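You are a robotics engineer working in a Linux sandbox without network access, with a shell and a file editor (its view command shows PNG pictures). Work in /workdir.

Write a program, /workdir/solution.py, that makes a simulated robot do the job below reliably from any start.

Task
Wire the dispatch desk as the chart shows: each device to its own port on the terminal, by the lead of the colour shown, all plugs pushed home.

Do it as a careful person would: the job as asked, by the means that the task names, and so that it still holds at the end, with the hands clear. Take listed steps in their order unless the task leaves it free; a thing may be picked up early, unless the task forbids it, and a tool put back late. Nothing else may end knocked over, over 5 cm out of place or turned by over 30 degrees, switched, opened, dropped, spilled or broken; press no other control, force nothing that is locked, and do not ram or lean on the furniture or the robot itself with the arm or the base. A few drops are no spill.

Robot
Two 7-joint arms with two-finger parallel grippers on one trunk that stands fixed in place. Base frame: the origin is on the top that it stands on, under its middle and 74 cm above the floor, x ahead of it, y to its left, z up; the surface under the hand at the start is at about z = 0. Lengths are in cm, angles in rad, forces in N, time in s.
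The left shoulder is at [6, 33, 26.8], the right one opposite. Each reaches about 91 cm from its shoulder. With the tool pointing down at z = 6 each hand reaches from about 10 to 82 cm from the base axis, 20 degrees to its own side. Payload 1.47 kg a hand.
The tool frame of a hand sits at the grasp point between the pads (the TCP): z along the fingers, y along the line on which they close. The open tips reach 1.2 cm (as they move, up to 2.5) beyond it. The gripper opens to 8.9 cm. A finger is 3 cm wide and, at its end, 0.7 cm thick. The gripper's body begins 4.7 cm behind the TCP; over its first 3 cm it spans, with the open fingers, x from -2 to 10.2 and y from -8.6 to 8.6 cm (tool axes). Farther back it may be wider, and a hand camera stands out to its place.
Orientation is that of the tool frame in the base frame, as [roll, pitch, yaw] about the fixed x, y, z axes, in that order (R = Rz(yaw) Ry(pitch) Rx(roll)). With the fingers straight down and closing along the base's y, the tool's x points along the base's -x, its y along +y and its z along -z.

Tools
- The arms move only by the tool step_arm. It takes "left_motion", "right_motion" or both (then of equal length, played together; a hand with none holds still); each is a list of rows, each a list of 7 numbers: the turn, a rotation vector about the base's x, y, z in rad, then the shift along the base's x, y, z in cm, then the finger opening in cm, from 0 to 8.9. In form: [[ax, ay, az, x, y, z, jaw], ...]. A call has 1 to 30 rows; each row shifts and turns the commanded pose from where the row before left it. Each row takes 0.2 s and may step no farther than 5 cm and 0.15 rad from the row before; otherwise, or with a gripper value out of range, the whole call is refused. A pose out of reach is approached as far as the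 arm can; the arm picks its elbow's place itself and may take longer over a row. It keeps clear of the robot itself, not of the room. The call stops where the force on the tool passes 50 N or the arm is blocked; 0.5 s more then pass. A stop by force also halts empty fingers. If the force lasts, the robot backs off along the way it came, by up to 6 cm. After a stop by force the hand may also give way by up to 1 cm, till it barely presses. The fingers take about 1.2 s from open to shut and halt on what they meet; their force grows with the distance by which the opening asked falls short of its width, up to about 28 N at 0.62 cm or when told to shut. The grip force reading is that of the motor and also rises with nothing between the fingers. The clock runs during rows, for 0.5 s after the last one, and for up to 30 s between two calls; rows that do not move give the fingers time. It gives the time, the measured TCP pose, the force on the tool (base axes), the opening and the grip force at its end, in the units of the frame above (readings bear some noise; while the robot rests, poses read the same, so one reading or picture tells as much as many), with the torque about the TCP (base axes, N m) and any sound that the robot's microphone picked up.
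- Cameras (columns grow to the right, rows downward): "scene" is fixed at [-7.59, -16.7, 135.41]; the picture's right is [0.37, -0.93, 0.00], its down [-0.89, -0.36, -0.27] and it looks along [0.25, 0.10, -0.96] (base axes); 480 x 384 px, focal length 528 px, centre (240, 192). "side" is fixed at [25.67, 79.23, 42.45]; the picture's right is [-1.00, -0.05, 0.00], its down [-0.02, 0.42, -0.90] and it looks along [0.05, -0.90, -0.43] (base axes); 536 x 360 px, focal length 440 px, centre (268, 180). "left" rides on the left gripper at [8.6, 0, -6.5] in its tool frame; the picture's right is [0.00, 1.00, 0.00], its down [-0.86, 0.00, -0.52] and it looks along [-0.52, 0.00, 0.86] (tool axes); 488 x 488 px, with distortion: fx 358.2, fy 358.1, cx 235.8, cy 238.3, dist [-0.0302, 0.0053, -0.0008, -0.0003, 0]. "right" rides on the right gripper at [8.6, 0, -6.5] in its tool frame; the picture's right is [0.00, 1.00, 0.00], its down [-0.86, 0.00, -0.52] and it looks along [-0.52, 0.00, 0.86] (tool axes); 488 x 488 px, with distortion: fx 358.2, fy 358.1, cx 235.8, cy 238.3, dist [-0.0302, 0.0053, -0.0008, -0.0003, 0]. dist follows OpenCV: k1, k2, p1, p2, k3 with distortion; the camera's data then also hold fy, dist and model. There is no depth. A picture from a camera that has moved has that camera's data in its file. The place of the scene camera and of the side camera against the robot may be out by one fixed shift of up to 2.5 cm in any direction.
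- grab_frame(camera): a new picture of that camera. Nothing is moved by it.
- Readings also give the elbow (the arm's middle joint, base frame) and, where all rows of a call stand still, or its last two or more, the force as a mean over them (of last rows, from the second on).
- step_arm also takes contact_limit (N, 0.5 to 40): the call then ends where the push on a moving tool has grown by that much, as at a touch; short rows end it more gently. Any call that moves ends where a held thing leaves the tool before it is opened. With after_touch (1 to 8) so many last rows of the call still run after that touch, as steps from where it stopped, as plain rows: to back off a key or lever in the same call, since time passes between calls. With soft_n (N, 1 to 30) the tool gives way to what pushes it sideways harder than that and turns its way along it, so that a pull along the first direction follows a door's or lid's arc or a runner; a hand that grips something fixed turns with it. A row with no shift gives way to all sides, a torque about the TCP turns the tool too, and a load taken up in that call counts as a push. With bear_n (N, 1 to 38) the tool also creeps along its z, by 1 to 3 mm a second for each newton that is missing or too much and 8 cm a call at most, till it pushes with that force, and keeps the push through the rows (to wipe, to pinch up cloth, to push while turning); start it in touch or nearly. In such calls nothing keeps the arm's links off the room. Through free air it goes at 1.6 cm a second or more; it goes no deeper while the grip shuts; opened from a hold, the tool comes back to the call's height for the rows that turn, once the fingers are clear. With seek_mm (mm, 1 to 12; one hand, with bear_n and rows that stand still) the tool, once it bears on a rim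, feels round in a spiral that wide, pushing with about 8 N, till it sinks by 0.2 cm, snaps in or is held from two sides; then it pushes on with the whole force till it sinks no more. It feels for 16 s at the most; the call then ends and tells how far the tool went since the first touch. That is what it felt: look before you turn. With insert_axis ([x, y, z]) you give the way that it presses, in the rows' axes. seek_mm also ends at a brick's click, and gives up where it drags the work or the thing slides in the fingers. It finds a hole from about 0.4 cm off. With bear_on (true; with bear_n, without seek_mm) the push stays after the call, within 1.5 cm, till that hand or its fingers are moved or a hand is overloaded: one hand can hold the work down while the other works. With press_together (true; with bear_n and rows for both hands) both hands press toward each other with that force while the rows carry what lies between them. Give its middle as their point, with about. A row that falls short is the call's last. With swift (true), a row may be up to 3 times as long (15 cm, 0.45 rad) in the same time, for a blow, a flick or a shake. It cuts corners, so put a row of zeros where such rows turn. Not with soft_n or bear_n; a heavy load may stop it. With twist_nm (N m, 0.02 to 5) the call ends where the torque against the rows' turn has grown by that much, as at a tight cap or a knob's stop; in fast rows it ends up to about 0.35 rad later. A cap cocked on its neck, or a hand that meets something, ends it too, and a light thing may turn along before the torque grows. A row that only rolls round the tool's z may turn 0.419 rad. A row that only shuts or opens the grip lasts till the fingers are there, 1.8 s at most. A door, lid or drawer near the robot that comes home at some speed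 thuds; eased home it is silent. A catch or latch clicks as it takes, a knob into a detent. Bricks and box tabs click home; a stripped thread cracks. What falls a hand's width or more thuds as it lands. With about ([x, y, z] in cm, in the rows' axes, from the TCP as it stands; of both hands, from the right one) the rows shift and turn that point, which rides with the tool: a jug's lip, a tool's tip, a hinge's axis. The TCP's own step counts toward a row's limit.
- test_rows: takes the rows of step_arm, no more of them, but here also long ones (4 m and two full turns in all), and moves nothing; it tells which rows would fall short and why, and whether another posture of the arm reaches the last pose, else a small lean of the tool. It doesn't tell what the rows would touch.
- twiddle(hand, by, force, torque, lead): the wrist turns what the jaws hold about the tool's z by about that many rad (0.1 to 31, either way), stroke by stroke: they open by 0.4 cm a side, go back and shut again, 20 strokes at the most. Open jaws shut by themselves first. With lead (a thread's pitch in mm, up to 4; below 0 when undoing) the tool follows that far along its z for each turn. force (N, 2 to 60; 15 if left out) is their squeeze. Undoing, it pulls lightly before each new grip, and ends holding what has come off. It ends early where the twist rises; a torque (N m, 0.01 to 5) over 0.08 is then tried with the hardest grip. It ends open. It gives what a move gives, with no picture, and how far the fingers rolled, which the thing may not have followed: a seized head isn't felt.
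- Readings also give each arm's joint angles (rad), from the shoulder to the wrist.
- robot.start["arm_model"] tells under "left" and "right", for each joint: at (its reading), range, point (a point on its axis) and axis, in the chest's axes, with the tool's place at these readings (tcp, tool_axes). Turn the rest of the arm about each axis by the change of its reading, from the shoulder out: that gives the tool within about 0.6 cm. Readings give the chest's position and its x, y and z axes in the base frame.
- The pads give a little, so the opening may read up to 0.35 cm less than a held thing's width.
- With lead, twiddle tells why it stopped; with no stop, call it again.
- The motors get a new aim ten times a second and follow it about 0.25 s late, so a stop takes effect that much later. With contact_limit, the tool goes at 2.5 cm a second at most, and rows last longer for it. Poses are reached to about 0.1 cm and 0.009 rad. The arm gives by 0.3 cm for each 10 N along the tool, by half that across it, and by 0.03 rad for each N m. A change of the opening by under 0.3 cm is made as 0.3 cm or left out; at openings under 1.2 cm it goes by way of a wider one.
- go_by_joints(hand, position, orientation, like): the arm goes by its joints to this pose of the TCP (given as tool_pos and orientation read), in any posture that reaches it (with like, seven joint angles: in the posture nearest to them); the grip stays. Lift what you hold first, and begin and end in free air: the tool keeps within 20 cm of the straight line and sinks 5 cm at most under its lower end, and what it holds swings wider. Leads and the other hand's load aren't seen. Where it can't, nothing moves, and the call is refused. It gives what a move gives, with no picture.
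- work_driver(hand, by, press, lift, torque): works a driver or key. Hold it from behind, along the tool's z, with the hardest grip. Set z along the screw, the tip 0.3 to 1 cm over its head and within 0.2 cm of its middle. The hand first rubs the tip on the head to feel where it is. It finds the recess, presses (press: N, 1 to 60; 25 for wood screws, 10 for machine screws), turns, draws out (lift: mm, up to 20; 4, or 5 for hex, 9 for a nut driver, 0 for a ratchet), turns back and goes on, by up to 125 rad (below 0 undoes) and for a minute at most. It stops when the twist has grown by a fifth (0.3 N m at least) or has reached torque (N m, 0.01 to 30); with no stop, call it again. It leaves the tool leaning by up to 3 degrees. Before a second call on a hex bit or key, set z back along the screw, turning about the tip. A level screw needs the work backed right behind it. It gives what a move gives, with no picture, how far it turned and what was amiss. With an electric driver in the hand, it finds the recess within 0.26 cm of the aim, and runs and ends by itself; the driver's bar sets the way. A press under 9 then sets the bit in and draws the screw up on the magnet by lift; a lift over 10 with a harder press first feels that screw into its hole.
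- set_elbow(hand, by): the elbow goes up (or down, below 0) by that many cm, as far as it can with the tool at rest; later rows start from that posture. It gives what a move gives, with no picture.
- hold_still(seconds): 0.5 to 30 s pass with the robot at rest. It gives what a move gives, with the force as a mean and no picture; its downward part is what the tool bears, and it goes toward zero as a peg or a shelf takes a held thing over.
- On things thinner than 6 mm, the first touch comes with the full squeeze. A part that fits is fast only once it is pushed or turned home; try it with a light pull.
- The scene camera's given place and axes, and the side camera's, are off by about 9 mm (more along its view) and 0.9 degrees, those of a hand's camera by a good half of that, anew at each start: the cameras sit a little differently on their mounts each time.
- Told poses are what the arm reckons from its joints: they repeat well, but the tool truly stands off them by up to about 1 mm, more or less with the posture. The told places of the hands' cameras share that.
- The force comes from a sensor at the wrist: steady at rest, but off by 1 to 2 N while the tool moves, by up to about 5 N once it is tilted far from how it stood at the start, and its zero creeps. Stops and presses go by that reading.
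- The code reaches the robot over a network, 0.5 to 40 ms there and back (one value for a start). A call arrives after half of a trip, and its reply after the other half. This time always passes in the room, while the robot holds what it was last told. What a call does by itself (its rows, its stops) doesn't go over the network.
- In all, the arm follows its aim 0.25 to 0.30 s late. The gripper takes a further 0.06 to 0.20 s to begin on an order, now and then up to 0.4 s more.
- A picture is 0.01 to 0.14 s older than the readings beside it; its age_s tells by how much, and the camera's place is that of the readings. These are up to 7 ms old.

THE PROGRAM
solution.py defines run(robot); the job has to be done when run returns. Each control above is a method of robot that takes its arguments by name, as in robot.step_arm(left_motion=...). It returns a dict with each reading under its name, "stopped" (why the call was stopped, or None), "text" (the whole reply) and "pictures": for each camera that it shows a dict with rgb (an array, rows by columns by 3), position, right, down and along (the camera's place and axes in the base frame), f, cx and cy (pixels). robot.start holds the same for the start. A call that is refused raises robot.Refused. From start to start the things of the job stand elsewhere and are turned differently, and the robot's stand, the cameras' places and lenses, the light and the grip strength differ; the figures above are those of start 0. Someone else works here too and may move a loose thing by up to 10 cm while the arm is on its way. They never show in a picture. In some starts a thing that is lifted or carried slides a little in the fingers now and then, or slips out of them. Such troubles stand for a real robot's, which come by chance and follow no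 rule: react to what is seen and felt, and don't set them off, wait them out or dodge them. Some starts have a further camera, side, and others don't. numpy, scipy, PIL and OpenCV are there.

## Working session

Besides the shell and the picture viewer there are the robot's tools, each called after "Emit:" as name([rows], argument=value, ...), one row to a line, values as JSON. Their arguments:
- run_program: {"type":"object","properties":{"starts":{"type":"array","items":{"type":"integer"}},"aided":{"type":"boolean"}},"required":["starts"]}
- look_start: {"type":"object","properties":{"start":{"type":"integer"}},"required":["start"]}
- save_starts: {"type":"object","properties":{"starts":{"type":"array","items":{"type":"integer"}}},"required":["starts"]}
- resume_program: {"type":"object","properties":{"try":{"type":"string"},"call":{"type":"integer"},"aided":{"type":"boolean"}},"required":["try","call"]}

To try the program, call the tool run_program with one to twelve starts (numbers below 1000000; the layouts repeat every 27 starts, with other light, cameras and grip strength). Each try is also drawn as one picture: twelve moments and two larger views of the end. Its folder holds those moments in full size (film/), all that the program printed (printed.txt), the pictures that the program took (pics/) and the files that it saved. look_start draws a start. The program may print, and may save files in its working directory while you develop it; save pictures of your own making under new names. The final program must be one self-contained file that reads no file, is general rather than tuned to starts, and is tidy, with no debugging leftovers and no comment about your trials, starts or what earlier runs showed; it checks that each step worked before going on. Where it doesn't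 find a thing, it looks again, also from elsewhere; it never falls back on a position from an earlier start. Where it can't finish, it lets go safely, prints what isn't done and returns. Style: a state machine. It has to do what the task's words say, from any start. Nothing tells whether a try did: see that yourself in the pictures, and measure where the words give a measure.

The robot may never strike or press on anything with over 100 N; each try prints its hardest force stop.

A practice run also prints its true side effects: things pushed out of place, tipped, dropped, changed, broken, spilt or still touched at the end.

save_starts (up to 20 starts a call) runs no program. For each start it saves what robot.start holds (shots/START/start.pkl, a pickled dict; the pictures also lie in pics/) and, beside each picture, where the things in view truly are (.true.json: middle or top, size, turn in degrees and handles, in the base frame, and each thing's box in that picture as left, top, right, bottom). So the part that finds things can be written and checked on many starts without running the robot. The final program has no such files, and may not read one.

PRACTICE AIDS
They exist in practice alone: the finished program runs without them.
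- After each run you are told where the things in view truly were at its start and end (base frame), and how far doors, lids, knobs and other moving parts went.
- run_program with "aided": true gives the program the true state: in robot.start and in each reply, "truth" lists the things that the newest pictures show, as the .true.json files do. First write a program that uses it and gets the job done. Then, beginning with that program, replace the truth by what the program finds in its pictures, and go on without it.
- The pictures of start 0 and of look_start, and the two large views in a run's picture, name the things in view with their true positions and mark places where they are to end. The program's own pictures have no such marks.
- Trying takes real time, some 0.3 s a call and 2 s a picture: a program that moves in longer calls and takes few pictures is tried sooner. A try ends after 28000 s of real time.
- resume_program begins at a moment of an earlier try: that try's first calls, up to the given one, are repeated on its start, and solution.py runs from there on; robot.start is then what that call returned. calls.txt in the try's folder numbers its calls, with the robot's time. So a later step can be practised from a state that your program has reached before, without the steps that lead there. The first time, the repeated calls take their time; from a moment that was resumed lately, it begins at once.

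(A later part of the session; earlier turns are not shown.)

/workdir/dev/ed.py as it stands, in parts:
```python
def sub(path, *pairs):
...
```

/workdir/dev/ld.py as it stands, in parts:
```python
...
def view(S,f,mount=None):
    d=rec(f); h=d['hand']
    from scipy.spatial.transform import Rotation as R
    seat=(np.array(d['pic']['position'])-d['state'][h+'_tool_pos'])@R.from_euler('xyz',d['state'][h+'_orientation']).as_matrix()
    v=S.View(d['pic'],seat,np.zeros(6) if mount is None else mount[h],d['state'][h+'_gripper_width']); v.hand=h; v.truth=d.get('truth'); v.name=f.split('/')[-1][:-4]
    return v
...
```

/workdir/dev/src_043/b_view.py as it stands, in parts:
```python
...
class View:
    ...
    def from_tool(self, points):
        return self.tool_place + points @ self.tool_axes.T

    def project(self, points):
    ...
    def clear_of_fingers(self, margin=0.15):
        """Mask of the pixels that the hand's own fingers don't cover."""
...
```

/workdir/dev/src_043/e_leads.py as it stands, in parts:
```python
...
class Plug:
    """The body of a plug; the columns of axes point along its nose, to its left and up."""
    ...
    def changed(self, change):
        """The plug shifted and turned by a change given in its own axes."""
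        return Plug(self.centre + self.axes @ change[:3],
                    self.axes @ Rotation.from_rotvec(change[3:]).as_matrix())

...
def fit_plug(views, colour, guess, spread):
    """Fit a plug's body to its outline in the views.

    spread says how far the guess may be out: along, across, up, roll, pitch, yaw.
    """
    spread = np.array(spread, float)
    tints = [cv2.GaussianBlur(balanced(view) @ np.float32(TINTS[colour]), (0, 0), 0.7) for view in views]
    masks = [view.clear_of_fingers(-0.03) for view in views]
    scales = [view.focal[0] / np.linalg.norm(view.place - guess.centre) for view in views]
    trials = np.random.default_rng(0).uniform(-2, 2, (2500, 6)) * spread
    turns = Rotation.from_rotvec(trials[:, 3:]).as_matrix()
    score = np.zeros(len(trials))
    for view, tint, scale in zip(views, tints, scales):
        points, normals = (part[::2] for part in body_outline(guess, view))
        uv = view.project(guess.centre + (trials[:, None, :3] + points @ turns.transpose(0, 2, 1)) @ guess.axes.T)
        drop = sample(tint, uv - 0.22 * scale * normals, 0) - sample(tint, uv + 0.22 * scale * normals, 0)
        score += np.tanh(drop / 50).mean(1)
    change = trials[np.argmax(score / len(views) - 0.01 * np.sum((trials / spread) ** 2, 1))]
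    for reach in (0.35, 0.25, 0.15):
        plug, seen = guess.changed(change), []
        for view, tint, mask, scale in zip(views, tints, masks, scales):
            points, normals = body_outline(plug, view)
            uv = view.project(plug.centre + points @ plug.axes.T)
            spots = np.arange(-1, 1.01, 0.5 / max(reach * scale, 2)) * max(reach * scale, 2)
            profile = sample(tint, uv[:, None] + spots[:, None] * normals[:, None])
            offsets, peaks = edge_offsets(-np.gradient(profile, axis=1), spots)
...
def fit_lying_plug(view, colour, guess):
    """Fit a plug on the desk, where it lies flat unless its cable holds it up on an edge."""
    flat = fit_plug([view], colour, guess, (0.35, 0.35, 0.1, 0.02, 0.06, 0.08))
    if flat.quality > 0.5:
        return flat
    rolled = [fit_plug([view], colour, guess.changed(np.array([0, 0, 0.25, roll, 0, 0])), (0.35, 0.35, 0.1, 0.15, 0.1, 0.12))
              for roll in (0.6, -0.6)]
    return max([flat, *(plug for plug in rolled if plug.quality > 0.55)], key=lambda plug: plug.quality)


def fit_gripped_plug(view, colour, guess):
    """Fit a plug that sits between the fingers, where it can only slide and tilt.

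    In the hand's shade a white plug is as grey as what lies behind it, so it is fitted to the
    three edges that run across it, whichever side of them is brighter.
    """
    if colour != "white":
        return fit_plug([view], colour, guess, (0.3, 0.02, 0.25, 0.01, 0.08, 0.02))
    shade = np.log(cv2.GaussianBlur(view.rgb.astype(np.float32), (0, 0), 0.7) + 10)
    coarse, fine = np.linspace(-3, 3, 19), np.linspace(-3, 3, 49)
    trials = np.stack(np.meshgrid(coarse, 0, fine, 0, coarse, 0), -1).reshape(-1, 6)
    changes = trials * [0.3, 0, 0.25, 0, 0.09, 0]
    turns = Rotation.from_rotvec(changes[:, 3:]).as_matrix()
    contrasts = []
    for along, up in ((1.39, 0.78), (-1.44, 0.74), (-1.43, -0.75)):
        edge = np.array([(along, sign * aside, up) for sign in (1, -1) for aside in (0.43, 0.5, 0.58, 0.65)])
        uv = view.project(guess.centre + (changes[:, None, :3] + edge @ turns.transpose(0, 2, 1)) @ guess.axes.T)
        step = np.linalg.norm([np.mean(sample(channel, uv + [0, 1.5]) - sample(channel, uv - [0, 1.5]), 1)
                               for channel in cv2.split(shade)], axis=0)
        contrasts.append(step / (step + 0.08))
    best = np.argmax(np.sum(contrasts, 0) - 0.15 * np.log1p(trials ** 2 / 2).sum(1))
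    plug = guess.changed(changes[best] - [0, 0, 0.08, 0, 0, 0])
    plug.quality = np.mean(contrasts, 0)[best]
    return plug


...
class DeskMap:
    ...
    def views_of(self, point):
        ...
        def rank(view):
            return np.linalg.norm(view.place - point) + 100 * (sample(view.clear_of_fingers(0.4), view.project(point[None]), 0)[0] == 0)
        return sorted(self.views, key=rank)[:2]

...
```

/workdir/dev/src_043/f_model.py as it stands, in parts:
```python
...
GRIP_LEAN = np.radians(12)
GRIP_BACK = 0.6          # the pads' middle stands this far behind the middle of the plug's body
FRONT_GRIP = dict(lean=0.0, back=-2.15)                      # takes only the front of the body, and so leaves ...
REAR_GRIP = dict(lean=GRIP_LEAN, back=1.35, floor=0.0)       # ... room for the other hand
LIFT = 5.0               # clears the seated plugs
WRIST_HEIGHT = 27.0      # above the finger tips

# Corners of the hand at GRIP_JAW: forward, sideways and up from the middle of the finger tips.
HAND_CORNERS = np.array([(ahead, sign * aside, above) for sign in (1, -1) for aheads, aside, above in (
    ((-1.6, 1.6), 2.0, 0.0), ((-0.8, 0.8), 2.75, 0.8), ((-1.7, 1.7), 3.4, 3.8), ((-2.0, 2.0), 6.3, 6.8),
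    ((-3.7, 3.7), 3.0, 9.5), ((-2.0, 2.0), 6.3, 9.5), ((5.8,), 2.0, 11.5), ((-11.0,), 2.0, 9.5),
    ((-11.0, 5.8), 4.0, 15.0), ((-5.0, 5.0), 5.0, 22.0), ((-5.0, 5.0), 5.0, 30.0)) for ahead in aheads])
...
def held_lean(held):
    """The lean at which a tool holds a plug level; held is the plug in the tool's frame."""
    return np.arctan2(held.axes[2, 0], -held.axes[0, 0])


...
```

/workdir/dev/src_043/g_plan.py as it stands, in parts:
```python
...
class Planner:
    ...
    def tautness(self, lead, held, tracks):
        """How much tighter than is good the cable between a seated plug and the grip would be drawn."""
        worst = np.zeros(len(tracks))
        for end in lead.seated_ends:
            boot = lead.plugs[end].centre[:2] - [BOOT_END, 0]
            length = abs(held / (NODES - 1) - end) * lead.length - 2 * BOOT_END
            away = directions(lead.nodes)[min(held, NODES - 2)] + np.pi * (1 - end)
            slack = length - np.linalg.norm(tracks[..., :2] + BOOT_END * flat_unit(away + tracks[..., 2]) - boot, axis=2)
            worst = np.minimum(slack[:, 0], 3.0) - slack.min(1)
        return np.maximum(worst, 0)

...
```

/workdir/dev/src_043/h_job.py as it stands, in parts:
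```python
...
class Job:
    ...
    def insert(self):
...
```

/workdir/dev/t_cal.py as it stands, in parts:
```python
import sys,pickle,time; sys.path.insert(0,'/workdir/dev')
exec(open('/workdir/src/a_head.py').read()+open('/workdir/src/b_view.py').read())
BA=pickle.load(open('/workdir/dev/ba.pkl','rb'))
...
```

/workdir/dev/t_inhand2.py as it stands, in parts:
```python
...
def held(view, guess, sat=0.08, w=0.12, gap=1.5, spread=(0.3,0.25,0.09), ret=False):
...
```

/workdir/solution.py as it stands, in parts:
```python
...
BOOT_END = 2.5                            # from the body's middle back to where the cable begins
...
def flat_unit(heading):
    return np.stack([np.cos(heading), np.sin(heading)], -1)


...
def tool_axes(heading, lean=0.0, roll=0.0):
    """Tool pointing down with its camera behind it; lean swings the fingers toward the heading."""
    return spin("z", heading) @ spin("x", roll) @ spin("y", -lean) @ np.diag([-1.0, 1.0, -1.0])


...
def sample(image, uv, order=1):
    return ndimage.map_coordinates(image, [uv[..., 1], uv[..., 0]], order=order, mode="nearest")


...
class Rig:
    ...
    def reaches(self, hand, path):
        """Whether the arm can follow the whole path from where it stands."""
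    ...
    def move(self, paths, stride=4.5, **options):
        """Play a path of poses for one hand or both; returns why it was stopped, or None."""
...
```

```bash
cd /workdir && cat src/h_job.py
```

```text
# ------------------------------------------------------------------------------ state machine

HOVER = 7.0              # height above a grip from which it is checked by eye
PLAN_LIMIT = 70
HARD_PUSH = 38.0
HARDEST_PUSH = 48.0
ARM_SAG = 0.3            # how far the tool sinks for each cm that the arm is made to push against a stop
PRESS_GRIPS = ((1.2, 0.05), (1.2, 0.7), (3.6, 0.05))    # behind and above the middle of the plug's body
EDGE_WIDTH = 1.635       # a gripped plug that reads less lies on its narrow side
PASS_HEADING = np.radians(10)    # of a plug that changes hands; keeps both wrists away from the arms' feet
PASS_JAW = 3.2


class State(Enum):
    SURVEY = "survey"        # find the sockets
    CHART = "chart"          # read which colour goes where
    LOOK = "look"            # find the leads
    PLAN = "plan"            # choose the next grip and carry, and go above it
    APPROACH = "approach"    # check the grip from close by
    GRIP = "grip"
    CARRY = "carry"
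    PUT_DOWN = "put_down"
    AIM = "aim"              # see how the plug sits in the fingers and line it up
    TURN = "turn"            # turn a plug that lay on its narrow side
    INSERT = "insert"
    RELEASE = "release"
    CHECK = "check"          # look at plugs that should be home
    PRESS = "press"          # take a new grip on a plug that is partly in and push it home
    FINISH = "finish"        # clear the hands and tell what is done


def survey_pose(x, y):
    """A pose for looking at the devices' fronts; far out to the side it turns to keep the wrist at ease."""
    return pose([x, y, 15.0], np.sign(y) * np.radians(0.85) * max(0.0, abs(y) - BASE["left"][1]), np.radians(15))


def look_pose(hand, x, y, lean):
    """A pose for looking down at the desk, turned so that the arm stays out of the picture."""
    bearing = np.arctan2(y - BASE[hand][1], x - BASE[hand][0])
    return pose([x, y, 27.0], SIDE[hand] * max(0.0, SIDE[hand] * bearing + np.radians(15)), np.radians(lean))


def pass_rolls(y):
    """The rolls of two hands that meet at a right angle; the one that reaches across stays more upright."""
    return {hand: -np.radians(45 * SIDE[hand] + np.clip(2.6 * y, -22, 22)) for hand in HANDS}


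class Job:
    def __init__(self, robot):
        self.rig = Rig(robot)
        self.rounds = dict.fromkeys(State, 0)
        self.fronts = []         # views of the devices' fronts
        self.row = None
        self.leads = []
        self.move = None
        self.hand = None         # the hand at work
        self.taken = None        # the pose in which the fingers were shut
        self.held = None         # the gripped plug, in the tool's frame
        self.setbacks = []
        self.doubtful = []       # filled sockets that wait for a check
        self.pressing = None

    def run(self):
        state = State.SURVEY
        while state:
            state = getattr(self, state.value)()

    def again(self, state, limit):
        """Count one more round of a state; False once the limit is used up."""
        self.rounds[state] += 1
        return self.rounds[state] < limit

    def setback(self, weight, at_grip=False):
        """Remember that the present move failed, so that others are preferred."""
        self.setbacks.append(Setback(self.move, weight, at_grip))

    def hands_in_turn(self):
        """The hands, first the one that stands nearer to the other's side."""
        return sorted(HANDS, key=lambda hand: SIDE[hand] * self.rig.aim[hand][1])

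    # -- finding things

    def survey(self):
        rig, attempt = self.rig, self.rounds[State.SURVEY]
        rig.jaw = dict.fromkeys(HANDS, 6.5)
        views = {hand: [] for hand in HANDS}
        for y in np.linspace(54, 6, 5) + (0, 5, -4)[attempt]:
            goals = {hand: survey_pose(33.0 - attempt, y - 30 + 30 * SIDE[hand]) for hand in HANDS}
            for hand in HANDS:
                if not views[hand]:
                    rig.travel(hand, goals[hand])
            rig.move({hand: [goal] for hand, goal in goals.items()})
            for hand in HANDS:
                views[hand].append(rig.look(hand))
        for hand in HANDS:
            mount, quality = calibrate_mount(views[hand])
            if quality > 0.5:
                rig.mount[hand] = mount
                self.fronts += views[hand]
        sockets = locate_sockets(self.fronts) if self.fronts else []
        if split_row(sockets):
            self.row = Row(sockets)
            return State.CHART
        return State.SURVEY if self.again(State.SURVEY, 3) else State.FINISH

    def chart(self):
        rig, (ports, devices) = self.rig, split_row(self.row.sockets)
        stands = ((0, 0, 30, 37), (4, 3, 30, 42), (2, -4, 33, 33), (7, 0, 27, 47))
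        back, aside, height, lean = stands[self.rounds[State.CHART]]
        y = ports[len(ports) // 2].place[1] + aside
        hand = "left" if y > -5 else "right"
        rig.park(OTHER[hand])
        rig.go(hand, pose([self.row.face_x - back, y, height], 0.0, np.radians(lean)), JAW_WIDE)
        chart = read_chart(rig.look(hand), self.row.face_x)
        if chart and assign_colours(ports, devices, chart):
            return State.LOOK
        return State.CHART if self.again(State.CHART, len(stands)) else State.FINISH

    def look(self):
        rig, stands = self.rig, ((14, 0, -20), (16, 6, -27), (11, -6, -14))
        back, aside, lean = stands[self.rounds[State.LOOK]]
        views = []
        for out in (13, 30, 47):
            goals = {hand: look_pose(hand, self.row.face_x - back, self.row.middle + aside + SIDE[hand] * out, lean)
                     for hand in HANDS}
            for hand in [] if views else self.hands_in_turn():
                rig.travel(hand, goals[hand])
            rig.jaw = dict.fromkeys(HANDS, JAW_WIDE)
            rig.move({hand: [goal] for hand, goal in goals.items()})
            views += [rig.look(hand) for hand in HANDS]
        desk = DeskMap(views, self.row)
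        found = [desk.find_lead(colour, self.row.of(colour)) for colour in COLOURS]
        self.leads = [lead for lead in found if lead]
        missing = [colour for colour, lead in zip(COLOURS, found)
                   if not lead and not all(socket.filled for socket in self.row.of(colour))]
        if missing and self.again(State.LOOK, len(stands)):
            return State.LOOK
        self.rounds[State.LOOK] = 0
        return State.PLAN

    def plan(self):
        moves = Planner(self.row, self.leads, self.setbacks).moves()
        if not moves or not self.again(State.PLAN, PLAN_LIMIT):
            return State.FINISH
        rig, best = self.rig, moves[0]
        rig.park(OTHER[best.hand])
        arrived = rig.travel(best.hand, best.grip)
        for self.move in moves if arrived else []:
            if (self.move.cost < best.cost + 1 and self.move.hand == best.hand and np.allclose(self.move.grip, best.grip)
                    and rig.reaches(best.hand, [best.grip, *self.move.carry, self.move.ending])):
                self.hand = best.hand
                return State.APPROACH
        self.move = best
        self.setback(1.0, at_grip=not arrived)
        return State.PLAN

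    # -- taking and carrying

    def approach(self):
        rig, move = self.rig, self.move
        rig.jaw[self.hand] = GRIP_JAW
        if rig.move({self.hand: [moved(move.grip, z=HOVER)] * 2}):
            self.setback(1.0, at_grip=True)
            return State.LOOK
        view = rig.look(self.hand)
        if move.plug:
            self.held = fit_lying_plug(view, move.lead.colour, move.plug)
            shift = np.r_[(self.held.centre - move.plug.centre)[:2], wrap(self.held.heading - move.plug.heading)]
            there = self.held.quality > 0.45 and np.linalg.norm(shift[:2]) < 1.0
        else:
            shift = cable_offset(view, move.lead.colour, move.spot)
            there = shift is not None
        if not there:
            self.setback(0.6, at_grip=True)
            return State.LOOK
        move.spot = move.spot + shift
        return State.GRIP

    def take(self, hand, grip, allowed):
        """Come down to a grip and shut the fingers, unless the hand is held up by more than is allowed."""
        rig = self.rig
        heights = [2.5, 0.6, 0.4, 0.2, 0.1, 0.0] + [-0.1, -0.2] * bool(grip[5])
        rig.move({hand: [moved(grip, z=height) for height in heights]}, stride=0.5, contact_limit=4)
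        short = rig.measured(hand)[2] - grip[2]
        if short > allowed:
            return False
        # The lower finger of a rolled hand rises as it shuts, so it is set on the desk with a light push.
        settle = -0.45 * abs(np.sin(grip[5])) if short < 0.25 and grip[5] else 0.12 * (short > 0.15)
        if settle:
            rig.move({hand: [moved(rig.aim[hand], z=settle)]})
        rig.set_jaw(hand, 0.0)
        rig.wait(hand, 2)
        self.taken = rig.measured(hand)
        return True

    def grip(self):
        move = self.move
        if not (self.take(self.hand, move.grip, 0.6 if move.plug else 0.2) and self.holding()):
            self.setback(0.8, at_grip=True)
            return State.RELEASE
        if move.socket and not move.socket.awry and self.on_edge():
            move.socket.awry = True
            return State.RELEASE
        if move.plug:
            self.held = self.held.seen_from(self.taken)
        return State.CARRY

    def holding(self):
        """Whether the fingers hold what they came for; a tilted plug or hand makes the grip wider."""
        move, width = self.move, self.rig.opening(self.hand)
        tilted = move.socket.awry if move.socket else move.style["roll"]
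        return 1.45 < width < (2.25 if tilted else 1.85) if move.plug else 0.12 < width < 0.6

    def on_edge(self):
        return self.move.socket.kind != "round" and self.rig.opening(self.hand) < EDGE_WIDTH

    def carry(self):
        rig, move, hand = self.rig, self.move, self.hand
        stopped = (rig.move({hand: [moved(rig.aim[hand], z=0.6)]}, stride=0.3)
                   or rig.move({hand: move.carry}, stride=0.5, contact_limit=6))
        if not self.holding():
            self.setback(0.2)
            return State.RELEASE
        if stopped:
            self.setback(1.0)
            pull = rig.force(hand)
            rig.move({hand: [moved(rig.aim[hand], *(1.5 * pull / max(np.linalg.norm(pull), 3.0)))]}, stride=0.5)
            return State.PUT_DOWN
        self.rounds[State.AIM] = 0
        if move.socket:
            return State.TURN if move.socket.awry else State.AIM
        self.setback(0.2)
        return State.PUT_DOWN

    def put_down(self):
        rig, move, hand = self.rig, self.move, self.hand
        now = rig.aim[hand]
        if move.socket and now[0] > self.row.face_x - 10 and abs(now[3]) < 0.8:
            side = 1 if move.socket is self.row.of(move.lead.colour)[0] else -1
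            rest = pose([self.row.face_x - 12, now[1] - 3 * side, self.taken[2] + LIFT], 0.8 * side, self.taken[4])
            rig.move({hand: [moved(now, x=-2.0), rest]}, stride=0.5, contact_limit=6)
        low = pose([*rig.aim[hand][:2], self.taken[2] + 0.12], rig.aim[hand][3], *self.taken[4:])
        low = next((moved(low, x=-back) for back in range(9) if hand_room(moved(low, x=-back), self.row) > 0.4), low)
        rig.move({hand: [np.r_[low[:2], rig.aim[hand][2], low[3:]], low]}, stride=0.5, contact_limit=4)
        return State.RELEASE

    def release(self):
        rig, hand = self.rig, self.hand
        self.let_go(hand)
        if "pop" in rig.heard or all(socket.filled for socket in self.row.sockets):
            self.doubtful = [socket for socket in self.row.sockets if socket.filled]
        rig.heard = ""
        return State.CHECK if self.doubtful else State.LOOK

    def let_go(self, hand):
        """Open the fingers and rise; a cable that hangs on them is slipped off backward."""
        rig = self.rig
        rig.set_jaw(hand, GRIP_JAW - 0.2)
        rig.wait(hand, 1)
        clear = moved(rig.aim[hand], z=HOVER)
        rig.move({hand: [clear]}, stride=1.2)
        if rig.force(hand)[2] < -5:
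            rig.move({hand: [moved(clear, z=-3.0)]}, stride=1.2)
            rig.set_jaw(hand, GRIP_JAW + 2)
            rig.move({hand: [moved(clear, x=-4.0, z=-3.0), moved(clear, x=-4.0)]}, stride=0.5, contact_limit=8)

    # -- plugging in

    def plug_pose(self, gap):
        """The tool pose that holds the plug in line with its socket, its body gap from the device."""
        return holding_pose(self.held, self.move.socket.place - [BODY_HALF[0] + gap, 0, 0])

    def plug_gap(self):
        """How far the held plug's body stands from the device."""
        return self.plug_pose(0.0)[0] - self.rig.measured(self.hand)[0]

    def push_hard(self, hand):
        """Push the gripped plug straight on, slowly, until the arm meets firm resistance."""
        rig = self.rig
        if not rig.move({hand: [moved(rig.aim[hand], x=3.55)]}, stride=0.12, contact_limit=HARD_PUSH):
            rig.move({hand: [rig.measured(hand)]})

    def push_straight(self, hand, unloaded):
        """Push the gripped plug on step by step till it snaps, giving way to side loads, which would jam it."""
        rig, heard = self.rig, len(self.rig.heard)
        for _ in range(24):
            load = rig.force(hand) - unloaded
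            step = np.clip(0.012 * (HARDEST_PUSH + load[0]), 0.0, 0.15)
            goal = moved(rig.aim[hand], step, 0.012 * load[1], ARM_SAG * step + 0.024 * load[2])
            if rig.move({hand: [goal]}) or "snap" in rig.heard[heard:]:
                break
        rig.move({hand: [rig.measured(hand)]})

    def see_held(self):
        """Look at how the plug sits in the fingers. False if it can't be made out."""
        view = self.rig.look(self.hand)
        guess = Plug(view.from_tool(self.held.centre * [1, 0, 1]), view.tool_axes @ tool_axes(0.0, held_lean(self.held)).T)
        seen = fit_gripped_plug(view, self.move.lead.colour, guess)
        if seen.quality > 0.35:
            self.held = Plug((seen.centre - view.tool_place) @ view.tool_axes * [1, 0, 1], view.tool_axes.T @ seen.axes)
        return seen.quality > 0.35

    def aim(self):
        stopped = self.rig.move({self.hand: [self.plug_pose(AIM_GAP)] * 2}, stride=0.5, contact_limit=6)
        if not self.holding():
            return State.RELEASE
        if stopped or not self.see_held() or not np.radians(1) < held_lean(self.held) < np.radians(30):
            self.setback(0.3)
            return State.PUT_DOWN
        return State.INSERT

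    def pass_over(self, centre):
        """Let the free hand take the plug at a point, and draw back the hand that is left empty."""
        rig, giver, taker = self.rig, self.hand, OTHER[self.hand]
        heading, rolls = SIDE[giver] * PASS_HEADING, pass_rolls(centre[1])
        grip = grip_poses(np.zeros(3), **REAR_GRIP)
        held = Plug(BODY_HALF * UP, np.eye(3)).seen_from(grip)
        goal = holding_pose(held, centre, heading, rolls[taker])
        rig.jaw[taker] = PASS_JAW
        if (rig.move({giver: [holding_pose(self.held, centre, heading, rolls[giver])]}, stride=0.5, contact_limit=10)
                or rig.move({taker: [backed(goal, 5.0)]}, stride=1.5)):
            return
        if not rig.move({taker: [goal] * 2}, stride=0.5, contact_limit=4):
            rig.set_jaw(taker, 0.0)
            rig.wait(taker, 2)
        if 1.45 < rig.opening(taker) < 2.25:
            self.hand, self.held, self.taken = taker, held, grip
        empty = OTHER[self.hand]
        rig.set_jaw(empty, PASS_JAW)
        rig.wait(empty, 1)
        rig.move({empty: [backed(rig.aim[empty], 5.0)]}, stride=1.0)

    def turn(self):
        """Pass the plug to the other hand, which meets the first at a right angle.

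        Merely put down on its broad side, a plug is thrown back by the twist in its cable.
        """
        rig, socket, giver = self.rig, self.move.socket, self.hand
        centre = self.row.meeting(socket)
        aside = {hand: raised(pose(centre + [0, 20 * SIDE[hand], 0], 0.0)) for hand in HANDS}
        self.setback(0.3)
        if not rig.move({giver: [holding_pose(self.held, centre)]}, stride=0.5, contact_limit=6) and self.holding():
            self.see_held()
            if rig.travel(OTHER[giver], aside[OTHER[giver]]):
                self.pass_over(centre)
        empty = OTHER[self.hand]
        if rig.aim[empty][2] < TRAVEL_HEIGHT - 1:
            rig.move({empty: [aside[empty]]}, stride=1.5)
        rig.park(empty)
        stopped = rig.move({self.hand: [holding_pose(self.held, centre)]}, stride=0.5, contact_limit=10)
        if self.hand == giver:
            return State.PUT_DOWN
        socket.awry = False
        stopped = stopped or rig.move({self.hand: [moved(self.plug_pose(AIM_GAP), z=3.0)]}, stride=0.5, contact_limit=6)
        return State.PUT_DOWN if stopped or not self.holding() or self.on_edge() else State.AIM

    def insert(self):
        rig, socket, hand = self.rig, self.move.socket, self.hand
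        nose, heard = NOSE_LENGTH[socket.kind], len(rig.heard)
        rig.move({hand: [self.plug_pose(AIM_GAP - 1.0), self.plug_pose(nose + 0.35)]}, stride=0.5, contact_limit=6)
        if self.plug_gap() < nose + 0.8:
            rig.wait(hand, 5, bear_n=25, seek_mm=5 + 2 * self.rounds[State.AIM], insert_axis=[1, 0, 0])
        entered = "it sank" in rig.heard[heard:] and self.holding() and self.plug_gap() < nose - 0.15
        if entered and "snap" not in rig.heard[heard:]:
            self.push_hard(hand)
        socket.snapped = "snap" in rig.heard[heard:]
        socket.filled = socket.snapped or (entered and self.plug_gap() < nose - 0.4)
        if socket.filled:
            socket.presses = 0
            if not socket.snapped:
                self.doubtful.append(socket)
            return State.RELEASE
        if not self.holding():
            self.setback(0.3)
            return State.RELEASE
        rig.move({hand: [moved(rig.aim[hand], x=-2.0)]}, stride=0.5)
        if self.again(State.AIM, 3):
            return State.AIM
        socket.misses += 1
        socket.awry = socket.kind != "round" and socket.misses % 2 == 0
        self.setback(0.3)
        return State.PUT_DOWN

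    def check(self):
        rig, socket = self.rig, self.doubtful.pop(0)
        hand = "left" if socket.place[1] > 0 else "right"
        rig.park(OTHER[hand])
        for back, aside, lean in ((4.0, 0.0, 0), (6.0, -2.0 * SIDE[hand], 8)):
            goal = pose([self.row.face_x - back, socket.place[1] + aside, 16.0], 0.0, np.radians(lean))
            if abs(rig.aim[hand][2] - goal[2]) > 0.5 or rig.move({hand: [goal] * 2}):
                rig.go(hand, goal, 6.5)
            seen = fit_plug([rig.look(hand)], socket.colour, seated_plug(socket), (0.35, 0.1, 0.08, 0.02, 0.05, 0.05))
            if seen.quality > 0.6:
                break
        gap = seated_plug(socket).centre[0] - seen.centre[0]
        if seen.quality > 0.35 and (gap > 0.3 or not socket.snapped) and socket.presses < len(PRESS_GRIPS):
            self.pressing = hand, socket, max(gap, 0.0)
            return State.PRESS
        socket.filled = socket.snapped = seen.quality > 0.35 and (socket.snapped or gap < 0.2)
        if self.doubtful:
            return State.CHECK
        return State.FINISH if all(socket.filled for socket in self.row.sockets) else State.LOOK

    def press(self):
        """With the grasp point on the plug's axis, a push doesn't tilt the plug in its socket."""
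        rig, (hand, socket, gap) = self.rig, self.pressing
        back, above = PRESS_GRIPS[socket.presses]
        goal = pose(seated_plug(socket).centre + [-gap - back, 0.0, above], 0.0, np.radians(16))
        socket.presses += 1
        rig.jaw[hand] = GRIP_JAW - 0.2
        rig.move({hand: [moved(goal, z=HOVER)] * 2})
        heard, unloaded = len(rig.heard), rig.force(hand)
        if self.take(hand, goal, 0.3):
            self.push_straight(hand, unloaded)
        self.let_go(hand)
        socket.snapped |= "snap" in rig.heard[heard:]
        self.doubtful.insert(0, socket)
        return State.CHECK

    # -- ending

    def finish(self):
        for hand in self.hands_in_turn():
            self.rig.park(hand)
        if not self.row or not all(socket.colour for socket in self.row.sockets):
            print("Not done: the sockets or the chart could not be made out, so nothing is wired.")
        elif all(socket.snapped for socket in self.row.sockets):
            print("All plugs are home.")
        else:
            print("Not done: no plug is home in the sockets for", ", ".join(
                f"{socket.colour} at y = {socket.place[1]:.0f}" for socket in self.row.sockets if not socket.snapped))


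def run(robot):
    Job(robot).run()
```

```bash
cd /workdir && awk 'length>120 {print FILENAME": "FNR": "length}' src/*.py; python3 - <<'E'
import ast,re
s=open('solution.py').read()
t=ast.parse(s)
names=set()
for n in ast.walk(t):
    if isinstance(n,(ast.FunctionDef,ast.ClassDef)): names.add(n.name)
for n in t.body:
    if isinstance(n,ast.Assign):
        for x in n.targets:
            if isinstance(x,ast.Name): names.add(x.id)
    if isinstance(n,(ast.Import,ast.ImportFrom)):
        for a in n.names: names.add(a.asname or a.name)
for n in sorted(names):
    if len(re.findall(r'\b'+n+r'\b',s))<2: print('once',n)
for w in ('open(','truth','pickle','print(','imwrite','save','start0','trial'):
    print(w,s.count(w))
print(re.findall(r'\n\n\n\n+',s).__len__())
E
cat dev/build.py; cat dev/ed.py
```

```text
src/e_leads.py: 172: 125
src/e_leads.py: 326: 136
src/g_plan.py: 268: 121
src/h_job.py: 151: 121
src/h_job.py: 299: 123
open( 0
truth 0
pickle 0
print( 3
imwrite 0
save 0
start0 0
trial 9
1
"""build.py [extra files...]: concatenates src/*.py and the given dev files into solution.py"""
import sys, glob
files = sorted(glob.glob('/workdir/src/*.py')) + sys.argv[1:]
open('/workdir/solution.py', 'w').write(''.join(open(f).read() for f in files))
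def sub(path, *pairs):
    path='/workdir/'+path; s=open(path).read()
    for a,b in pairs:
        if isinstance(a,tuple):
            i=s.index(a[0]); j=s.index(a[1],i) if a[1] else len(s); s=s[:i]+b+s[j:]
        else:
            assert a in s,(path,a); s=s.replace(a,b)
    open(path,'w').write(s)
```

View /workdir/runs/043_start80/film.png

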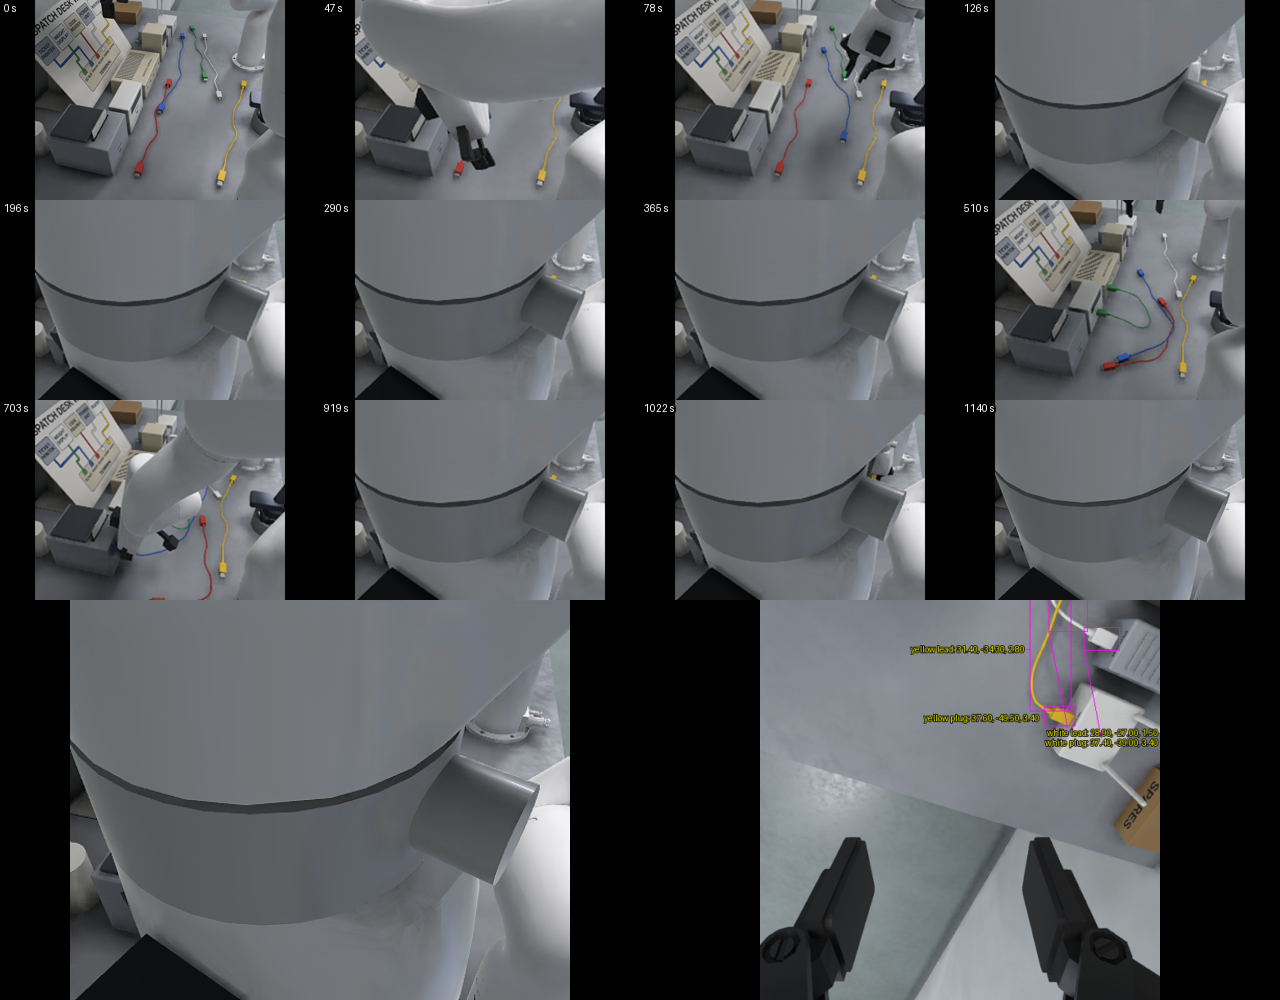

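```bash
cd /workdir && ls runs/043_start80/ | head -20; ls runs/043_start80/pics | grep png | tail -14; tail -15 runs/043_start80/printed.txt | cut -c1-200
```

```text
calls.txt
film
film.png
log.txt
m01.pkl
m02.pkl
m03.pkl
m04.pkl
m05.pkl
m06.pkl
m07.pkl
m08.pkl
m09.pkl
m10.pkl
m12.pkl
m13.pkl
m14.pkl
m15.pkl
m16.pkl
m17.pkl
623_left.png
624_right.png
630_left.png
638_left.png
648_left.png
650_left.png
655_right.png
657_right.png
659_right.png
661_right.png
663_right.png
666_right.png
668_right.png
670_right.png
All plugs are home.
bpL16 rcR gpR ycR gIR !insert>aim gIR rpR bIL !insert>aim !insert>aim !insert>put_down bpL wIR !plan>plan rpL bIL bIR wcR wIL rIR rIL yIR yIL clock 1140 real 3615
```

```bash
cd /workdir && python3 - <<'E'
import sys; sys.path.insert(0,'dev')
from ed import sub
sub('src/e_leads.py',
("""    rolled = [fit_plug([view], colour, guess.changed(np.array([0, 0, 0.25, roll, 0, 0])), (0.35, 0.35, 0.1, 0.15, 0.1, 0.12))
              for roll in (0.6, -0.6)]
""","""    tipped = [guess.changed(np.array([0, 0, 0.25, roll, 0, 0])) for roll in (0.6, -0.6)]
    rolled = [fit_plug([view], colour, plug, (0.35, 0.35, 0.1, 0.15, 0.1, 0.12)) for plug in tipped]
"""),
("""            return np.linalg.norm(view.place - point) + 100 * (sample(view.clear_of_fingers(0.4), view.project(point[None]), 0)[0] == 0)
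""","""            hidden = sample(view.clear_of_fingers(0.4), view.project(point[None]), 0)[0] == 0
            return np.linalg.norm(view.place - point) + 100 * hidden
"""),
("    trials = np.random.default_rng(0)","    options = np.random.default_rng(0)"),
("Rotation.from_rotvec(trials[:, 3:]).as_matrix()\n    score = np.zeros(len(trials))","Rotation.from_rotvec(options[:, 3:]).as_matrix()\n    score = np.zeros(len(options))"),
("(trials[:, None, :3] + points","(options[:, None, :3] + points"),
("change = trials[np.argmax(score / len(views) - 0.01 * np.sum((trials / spread) ** 2, 1))]","change = options[np.argmax(score / len(views) - 0.01 * np.sum((options / spread) ** 2, 1))]"),
("    trials = np.stack(np.meshgrid(coarse","    options = np.stack(np.meshgrid(coarse"),
("changes = trials * [","changes = options * ["),
("np.log1p(trials ** 2 / 2)","np.log1p(options ** 2 / 2)"),
)
sub('src/g_plan.py',
("""            slack = length - np.linalg.norm(tracks[..., :2] + BOOT_END * flat_unit(away + tracks[..., 2]) - boot, axis=2)
""","""            exits = tracks[..., :2] + BOOT_END * flat_unit(away + tracks[..., 2])
            slack = length - np.linalg.norm(exits - boot, axis=2)
"""))
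sub('src/h_job.py',
("""            if (self.move.cost < best.cost + 1 and self.move.hand == best.hand and np.allclose(self.move.grip, best.grip)
                    and rig.reaches(best.hand, [best.grip, *self.move.carry, self.move.ending])):
""","""            same_grip = self.move.hand == best.hand and np.allclose(self.move.grip, best.grip)
            if (same_grip and self.move.cost < best.cost + 1
                    and rig.reaches(best.hand, [best.grip, *self.move.carry, self.move.ending])):
"""),
("""        guess = Plug(view.from_tool(self.held.centre * [1, 0, 1]), view.tool_axes @ tool_axes(0.0, held_lean(self.held)).T)
""","""        axes = view.tool_axes @ tool_axes(0.0, held_lean(self.held)).T
        guess = Plug(view.from_tool(self.held.centre * [1, 0, 1]), axes)
"""))
sub('src/f_model.py',
("""FRONT_GRIP = dict(lean=0.0, back=-2.15)                      # takes only the front of the body, and so leaves ...
REAR_GRIP = dict(lean=GRIP_LEAN, back=1.35, floor=0.0)       # ... room for the other hand
LIFT = 5.0               # clears the seated plugs
WRIST_HEIGHT = 27.0      # above the finger tips
""","""LIFT = 5.0               # clears the seated plugs
WRIST_HEIGHT = 27.0      # above the finger tips

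# The two grips by which a plug changes hands; each takes one end of the body and leaves room for the other.
FRONT_GRIP = dict(lean=0.0, back=-2.15)
REAR_GRIP = dict(lean=GRIP_LEAN, back=1.35, floor=0.0)
"""))
s=open('src/b_view.py').read().rstrip('\n')+'\n'; open('src/b_view.py','w').write(s)
E
python3 dev/build.py; awk 'length>120 {print FILENAME": "FNR": "length}' solution.py; grep -c trial solution.py; python3 -c "
import re;s=open('solution.py').read();print(len(re.findall(r'\n\n\n\n+',s)));compile(s,'s','exec')"; diff -r src dev/src_043 | head -120; cat dev/mock.sh
```

```text
0
0
diff -r src/b_view.py dev/src_043/b_view.py
142a143
> 
diff -r src/e_leads.py dev/src_043/e_leads.py
133,135c133,135
<     options = np.random.default_rng(0).uniform(-2, 2, (2500, 6)) * spread
<     turns = Rotation.from_rotvec(options[:, 3:]).as_matrix()
<     score = np.zeros(len(options))
---
>     trials = np.random.default_rng(0).uniform(-2, 2, (2500, 6)) * spread
>     turns = Rotation.from_rotvec(trials[:, 3:]).as_matrix()
>     score = np.zeros(len(trials))
138c138
<         uv = view.project(guess.centre + (options[:, None, :3] + points @ turns.transpose(0, 2, 1)) @ guess.axes.T)
---
>         uv = view.project(guess.centre + (trials[:, None, :3] + points @ turns.transpose(0, 2, 1)) @ guess.axes.T)
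141c141
<     change = options[np.argmax(score / len(views) - 0.01 * np.sum((options / spread) ** 2, 1))]
---
>     change = trials[np.argmax(score / len(views) - 0.01 * np.sum((trials / spread) ** 2, 1))]
172,173c172,173
<     tipped = [guess.changed(np.array([0, 0, 0.25, roll, 0, 0])) for roll in (0.6, -0.6)]
<     rolled = [fit_plug([view], colour, plug, (0.35, 0.35, 0.1, 0.15, 0.1, 0.12)) for plug in tipped]
---
>     rolled = [fit_plug([view], colour, guess.changed(np.array([0, 0, 0.25, roll, 0, 0])), (0.35, 0.35, 0.1, 0.15, 0.1, 0.12))
>               for roll in (0.6, -0.6)]
187,188c187,188
<     options = np.stack(np.meshgrid(coarse, 0, fine, 0, coarse, 0), -1).reshape(-1, 6)
<     changes = options * [0.3, 0, 0.25, 0, 0.09, 0]
---
>     trials = np.stack(np.meshgrid(coarse, 0, fine, 0, coarse, 0), -1).reshape(-1, 6)
>     changes = trials * [0.3, 0, 0.25, 0, 0.09, 0]
197c197
<     best = np.argmax(np.sum(contrasts, 0) - 0.15 * np.log1p(options ** 2 / 2).sum(1))
---
>     best = np.argmax(np.sum(contrasts, 0) - 0.15 * np.log1p(trials ** 2 / 2).sum(1))
326,327c326
<             hidden = sample(view.clear_of_fingers(0.4), view.project(point[None]), 0)[0] == 0
<             return np.linalg.norm(view.place - point) + 100 * hidden
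---
>             return np.linalg.norm(view.place - point) + 100 * (sample(view.clear_of_fingers(0.4), view.project(point[None]), 0)[0] == 0)
diff -r src/f_model.py dev/src_043/f_model.py
11a12,13
> FRONT_GRIP = dict(lean=0.0, back=-2.15)                      # takes only the front of the body, and so leaves ...
> REAR_GRIP = dict(lean=GRIP_LEAN, back=1.35, floor=0.0)       # ... room for the other hand
14,17d15
< 
< # The two grips by which a plug changes hands; each takes one end of the body and leaves room for the other.
< FRONT_GRIP = dict(lean=0.0, back=-2.15)
< REAR_GRIP = dict(lean=GRIP_LEAN, back=1.35, floor=0.0)
diff -r src/g_plan.py dev/src_043/g_plan.py
268,269c268
<             exits = tracks[..., :2] + BOOT_END * flat_unit(away + tracks[..., 2])
<             slack = length - np.linalg.norm(exits - boot, axis=2)
---
>             slack = length - np.linalg.norm(tracks[..., :2] + BOOT_END * flat_unit(away + tracks[..., 2]) - boot, axis=2)
diff -r src/h_job.py dev/src_043/h_job.py
151,152c151
<             same_grip = self.move.hand == best.hand and np.allclose(self.move.grip, best.grip)
<             if (same_grip and self.move.cost < best.cost + 1
---
>             if (self.move.cost < best.cost + 1 and self.move.hand == best.hand and np.allclose(self.move.grip, best.grip)
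300,301c299
<         axes = view.tool_axes @ tool_axes(0.0, held_lean(self.held)).T
<         guess = Plug(view.from_tool(self.held.centre * [1, 0, 1]), axes)
---
>         guess = Plug(view.from_tool(self.held.centre * [1, 0, 1]), view.tool_axes @ tool_axes(0.0, held_lean(self.held)).T)
# mock.sh name 'patch code'
export OMP_NUM_THREADS=1 OPENBLAS_NUM_THREADS=1 PATCH="$2"; cd /workdir
(python3 dev/t_plan.py $(seq 0 2 26) > /tmp/$1.a 2>&1 &  python3 dev/t_plan.py $(seq 1 2 25) > /tmp/$1.b 2>&1; wait); cat /tmp/$1.a /tmp/$1.b | sort -n > /tmp/$1.txt; grep moves /tmp/$1.txt
```

```bash
cd /workdir && python3 - <<'E'
from PIL import Image
import glob
fs=sorted(glob.glob('runs/043_start80/pics/*.png'))[-10:]
W=Image.new('RGB',(5*300,600))
for i,f in enumerate(fs):
    W.paste(Image.open(f).resize((300,300)),((i%5)*300,(i//5)*300))
W.save('/tmp/s80.png')
E
```

```text
(no output)
```

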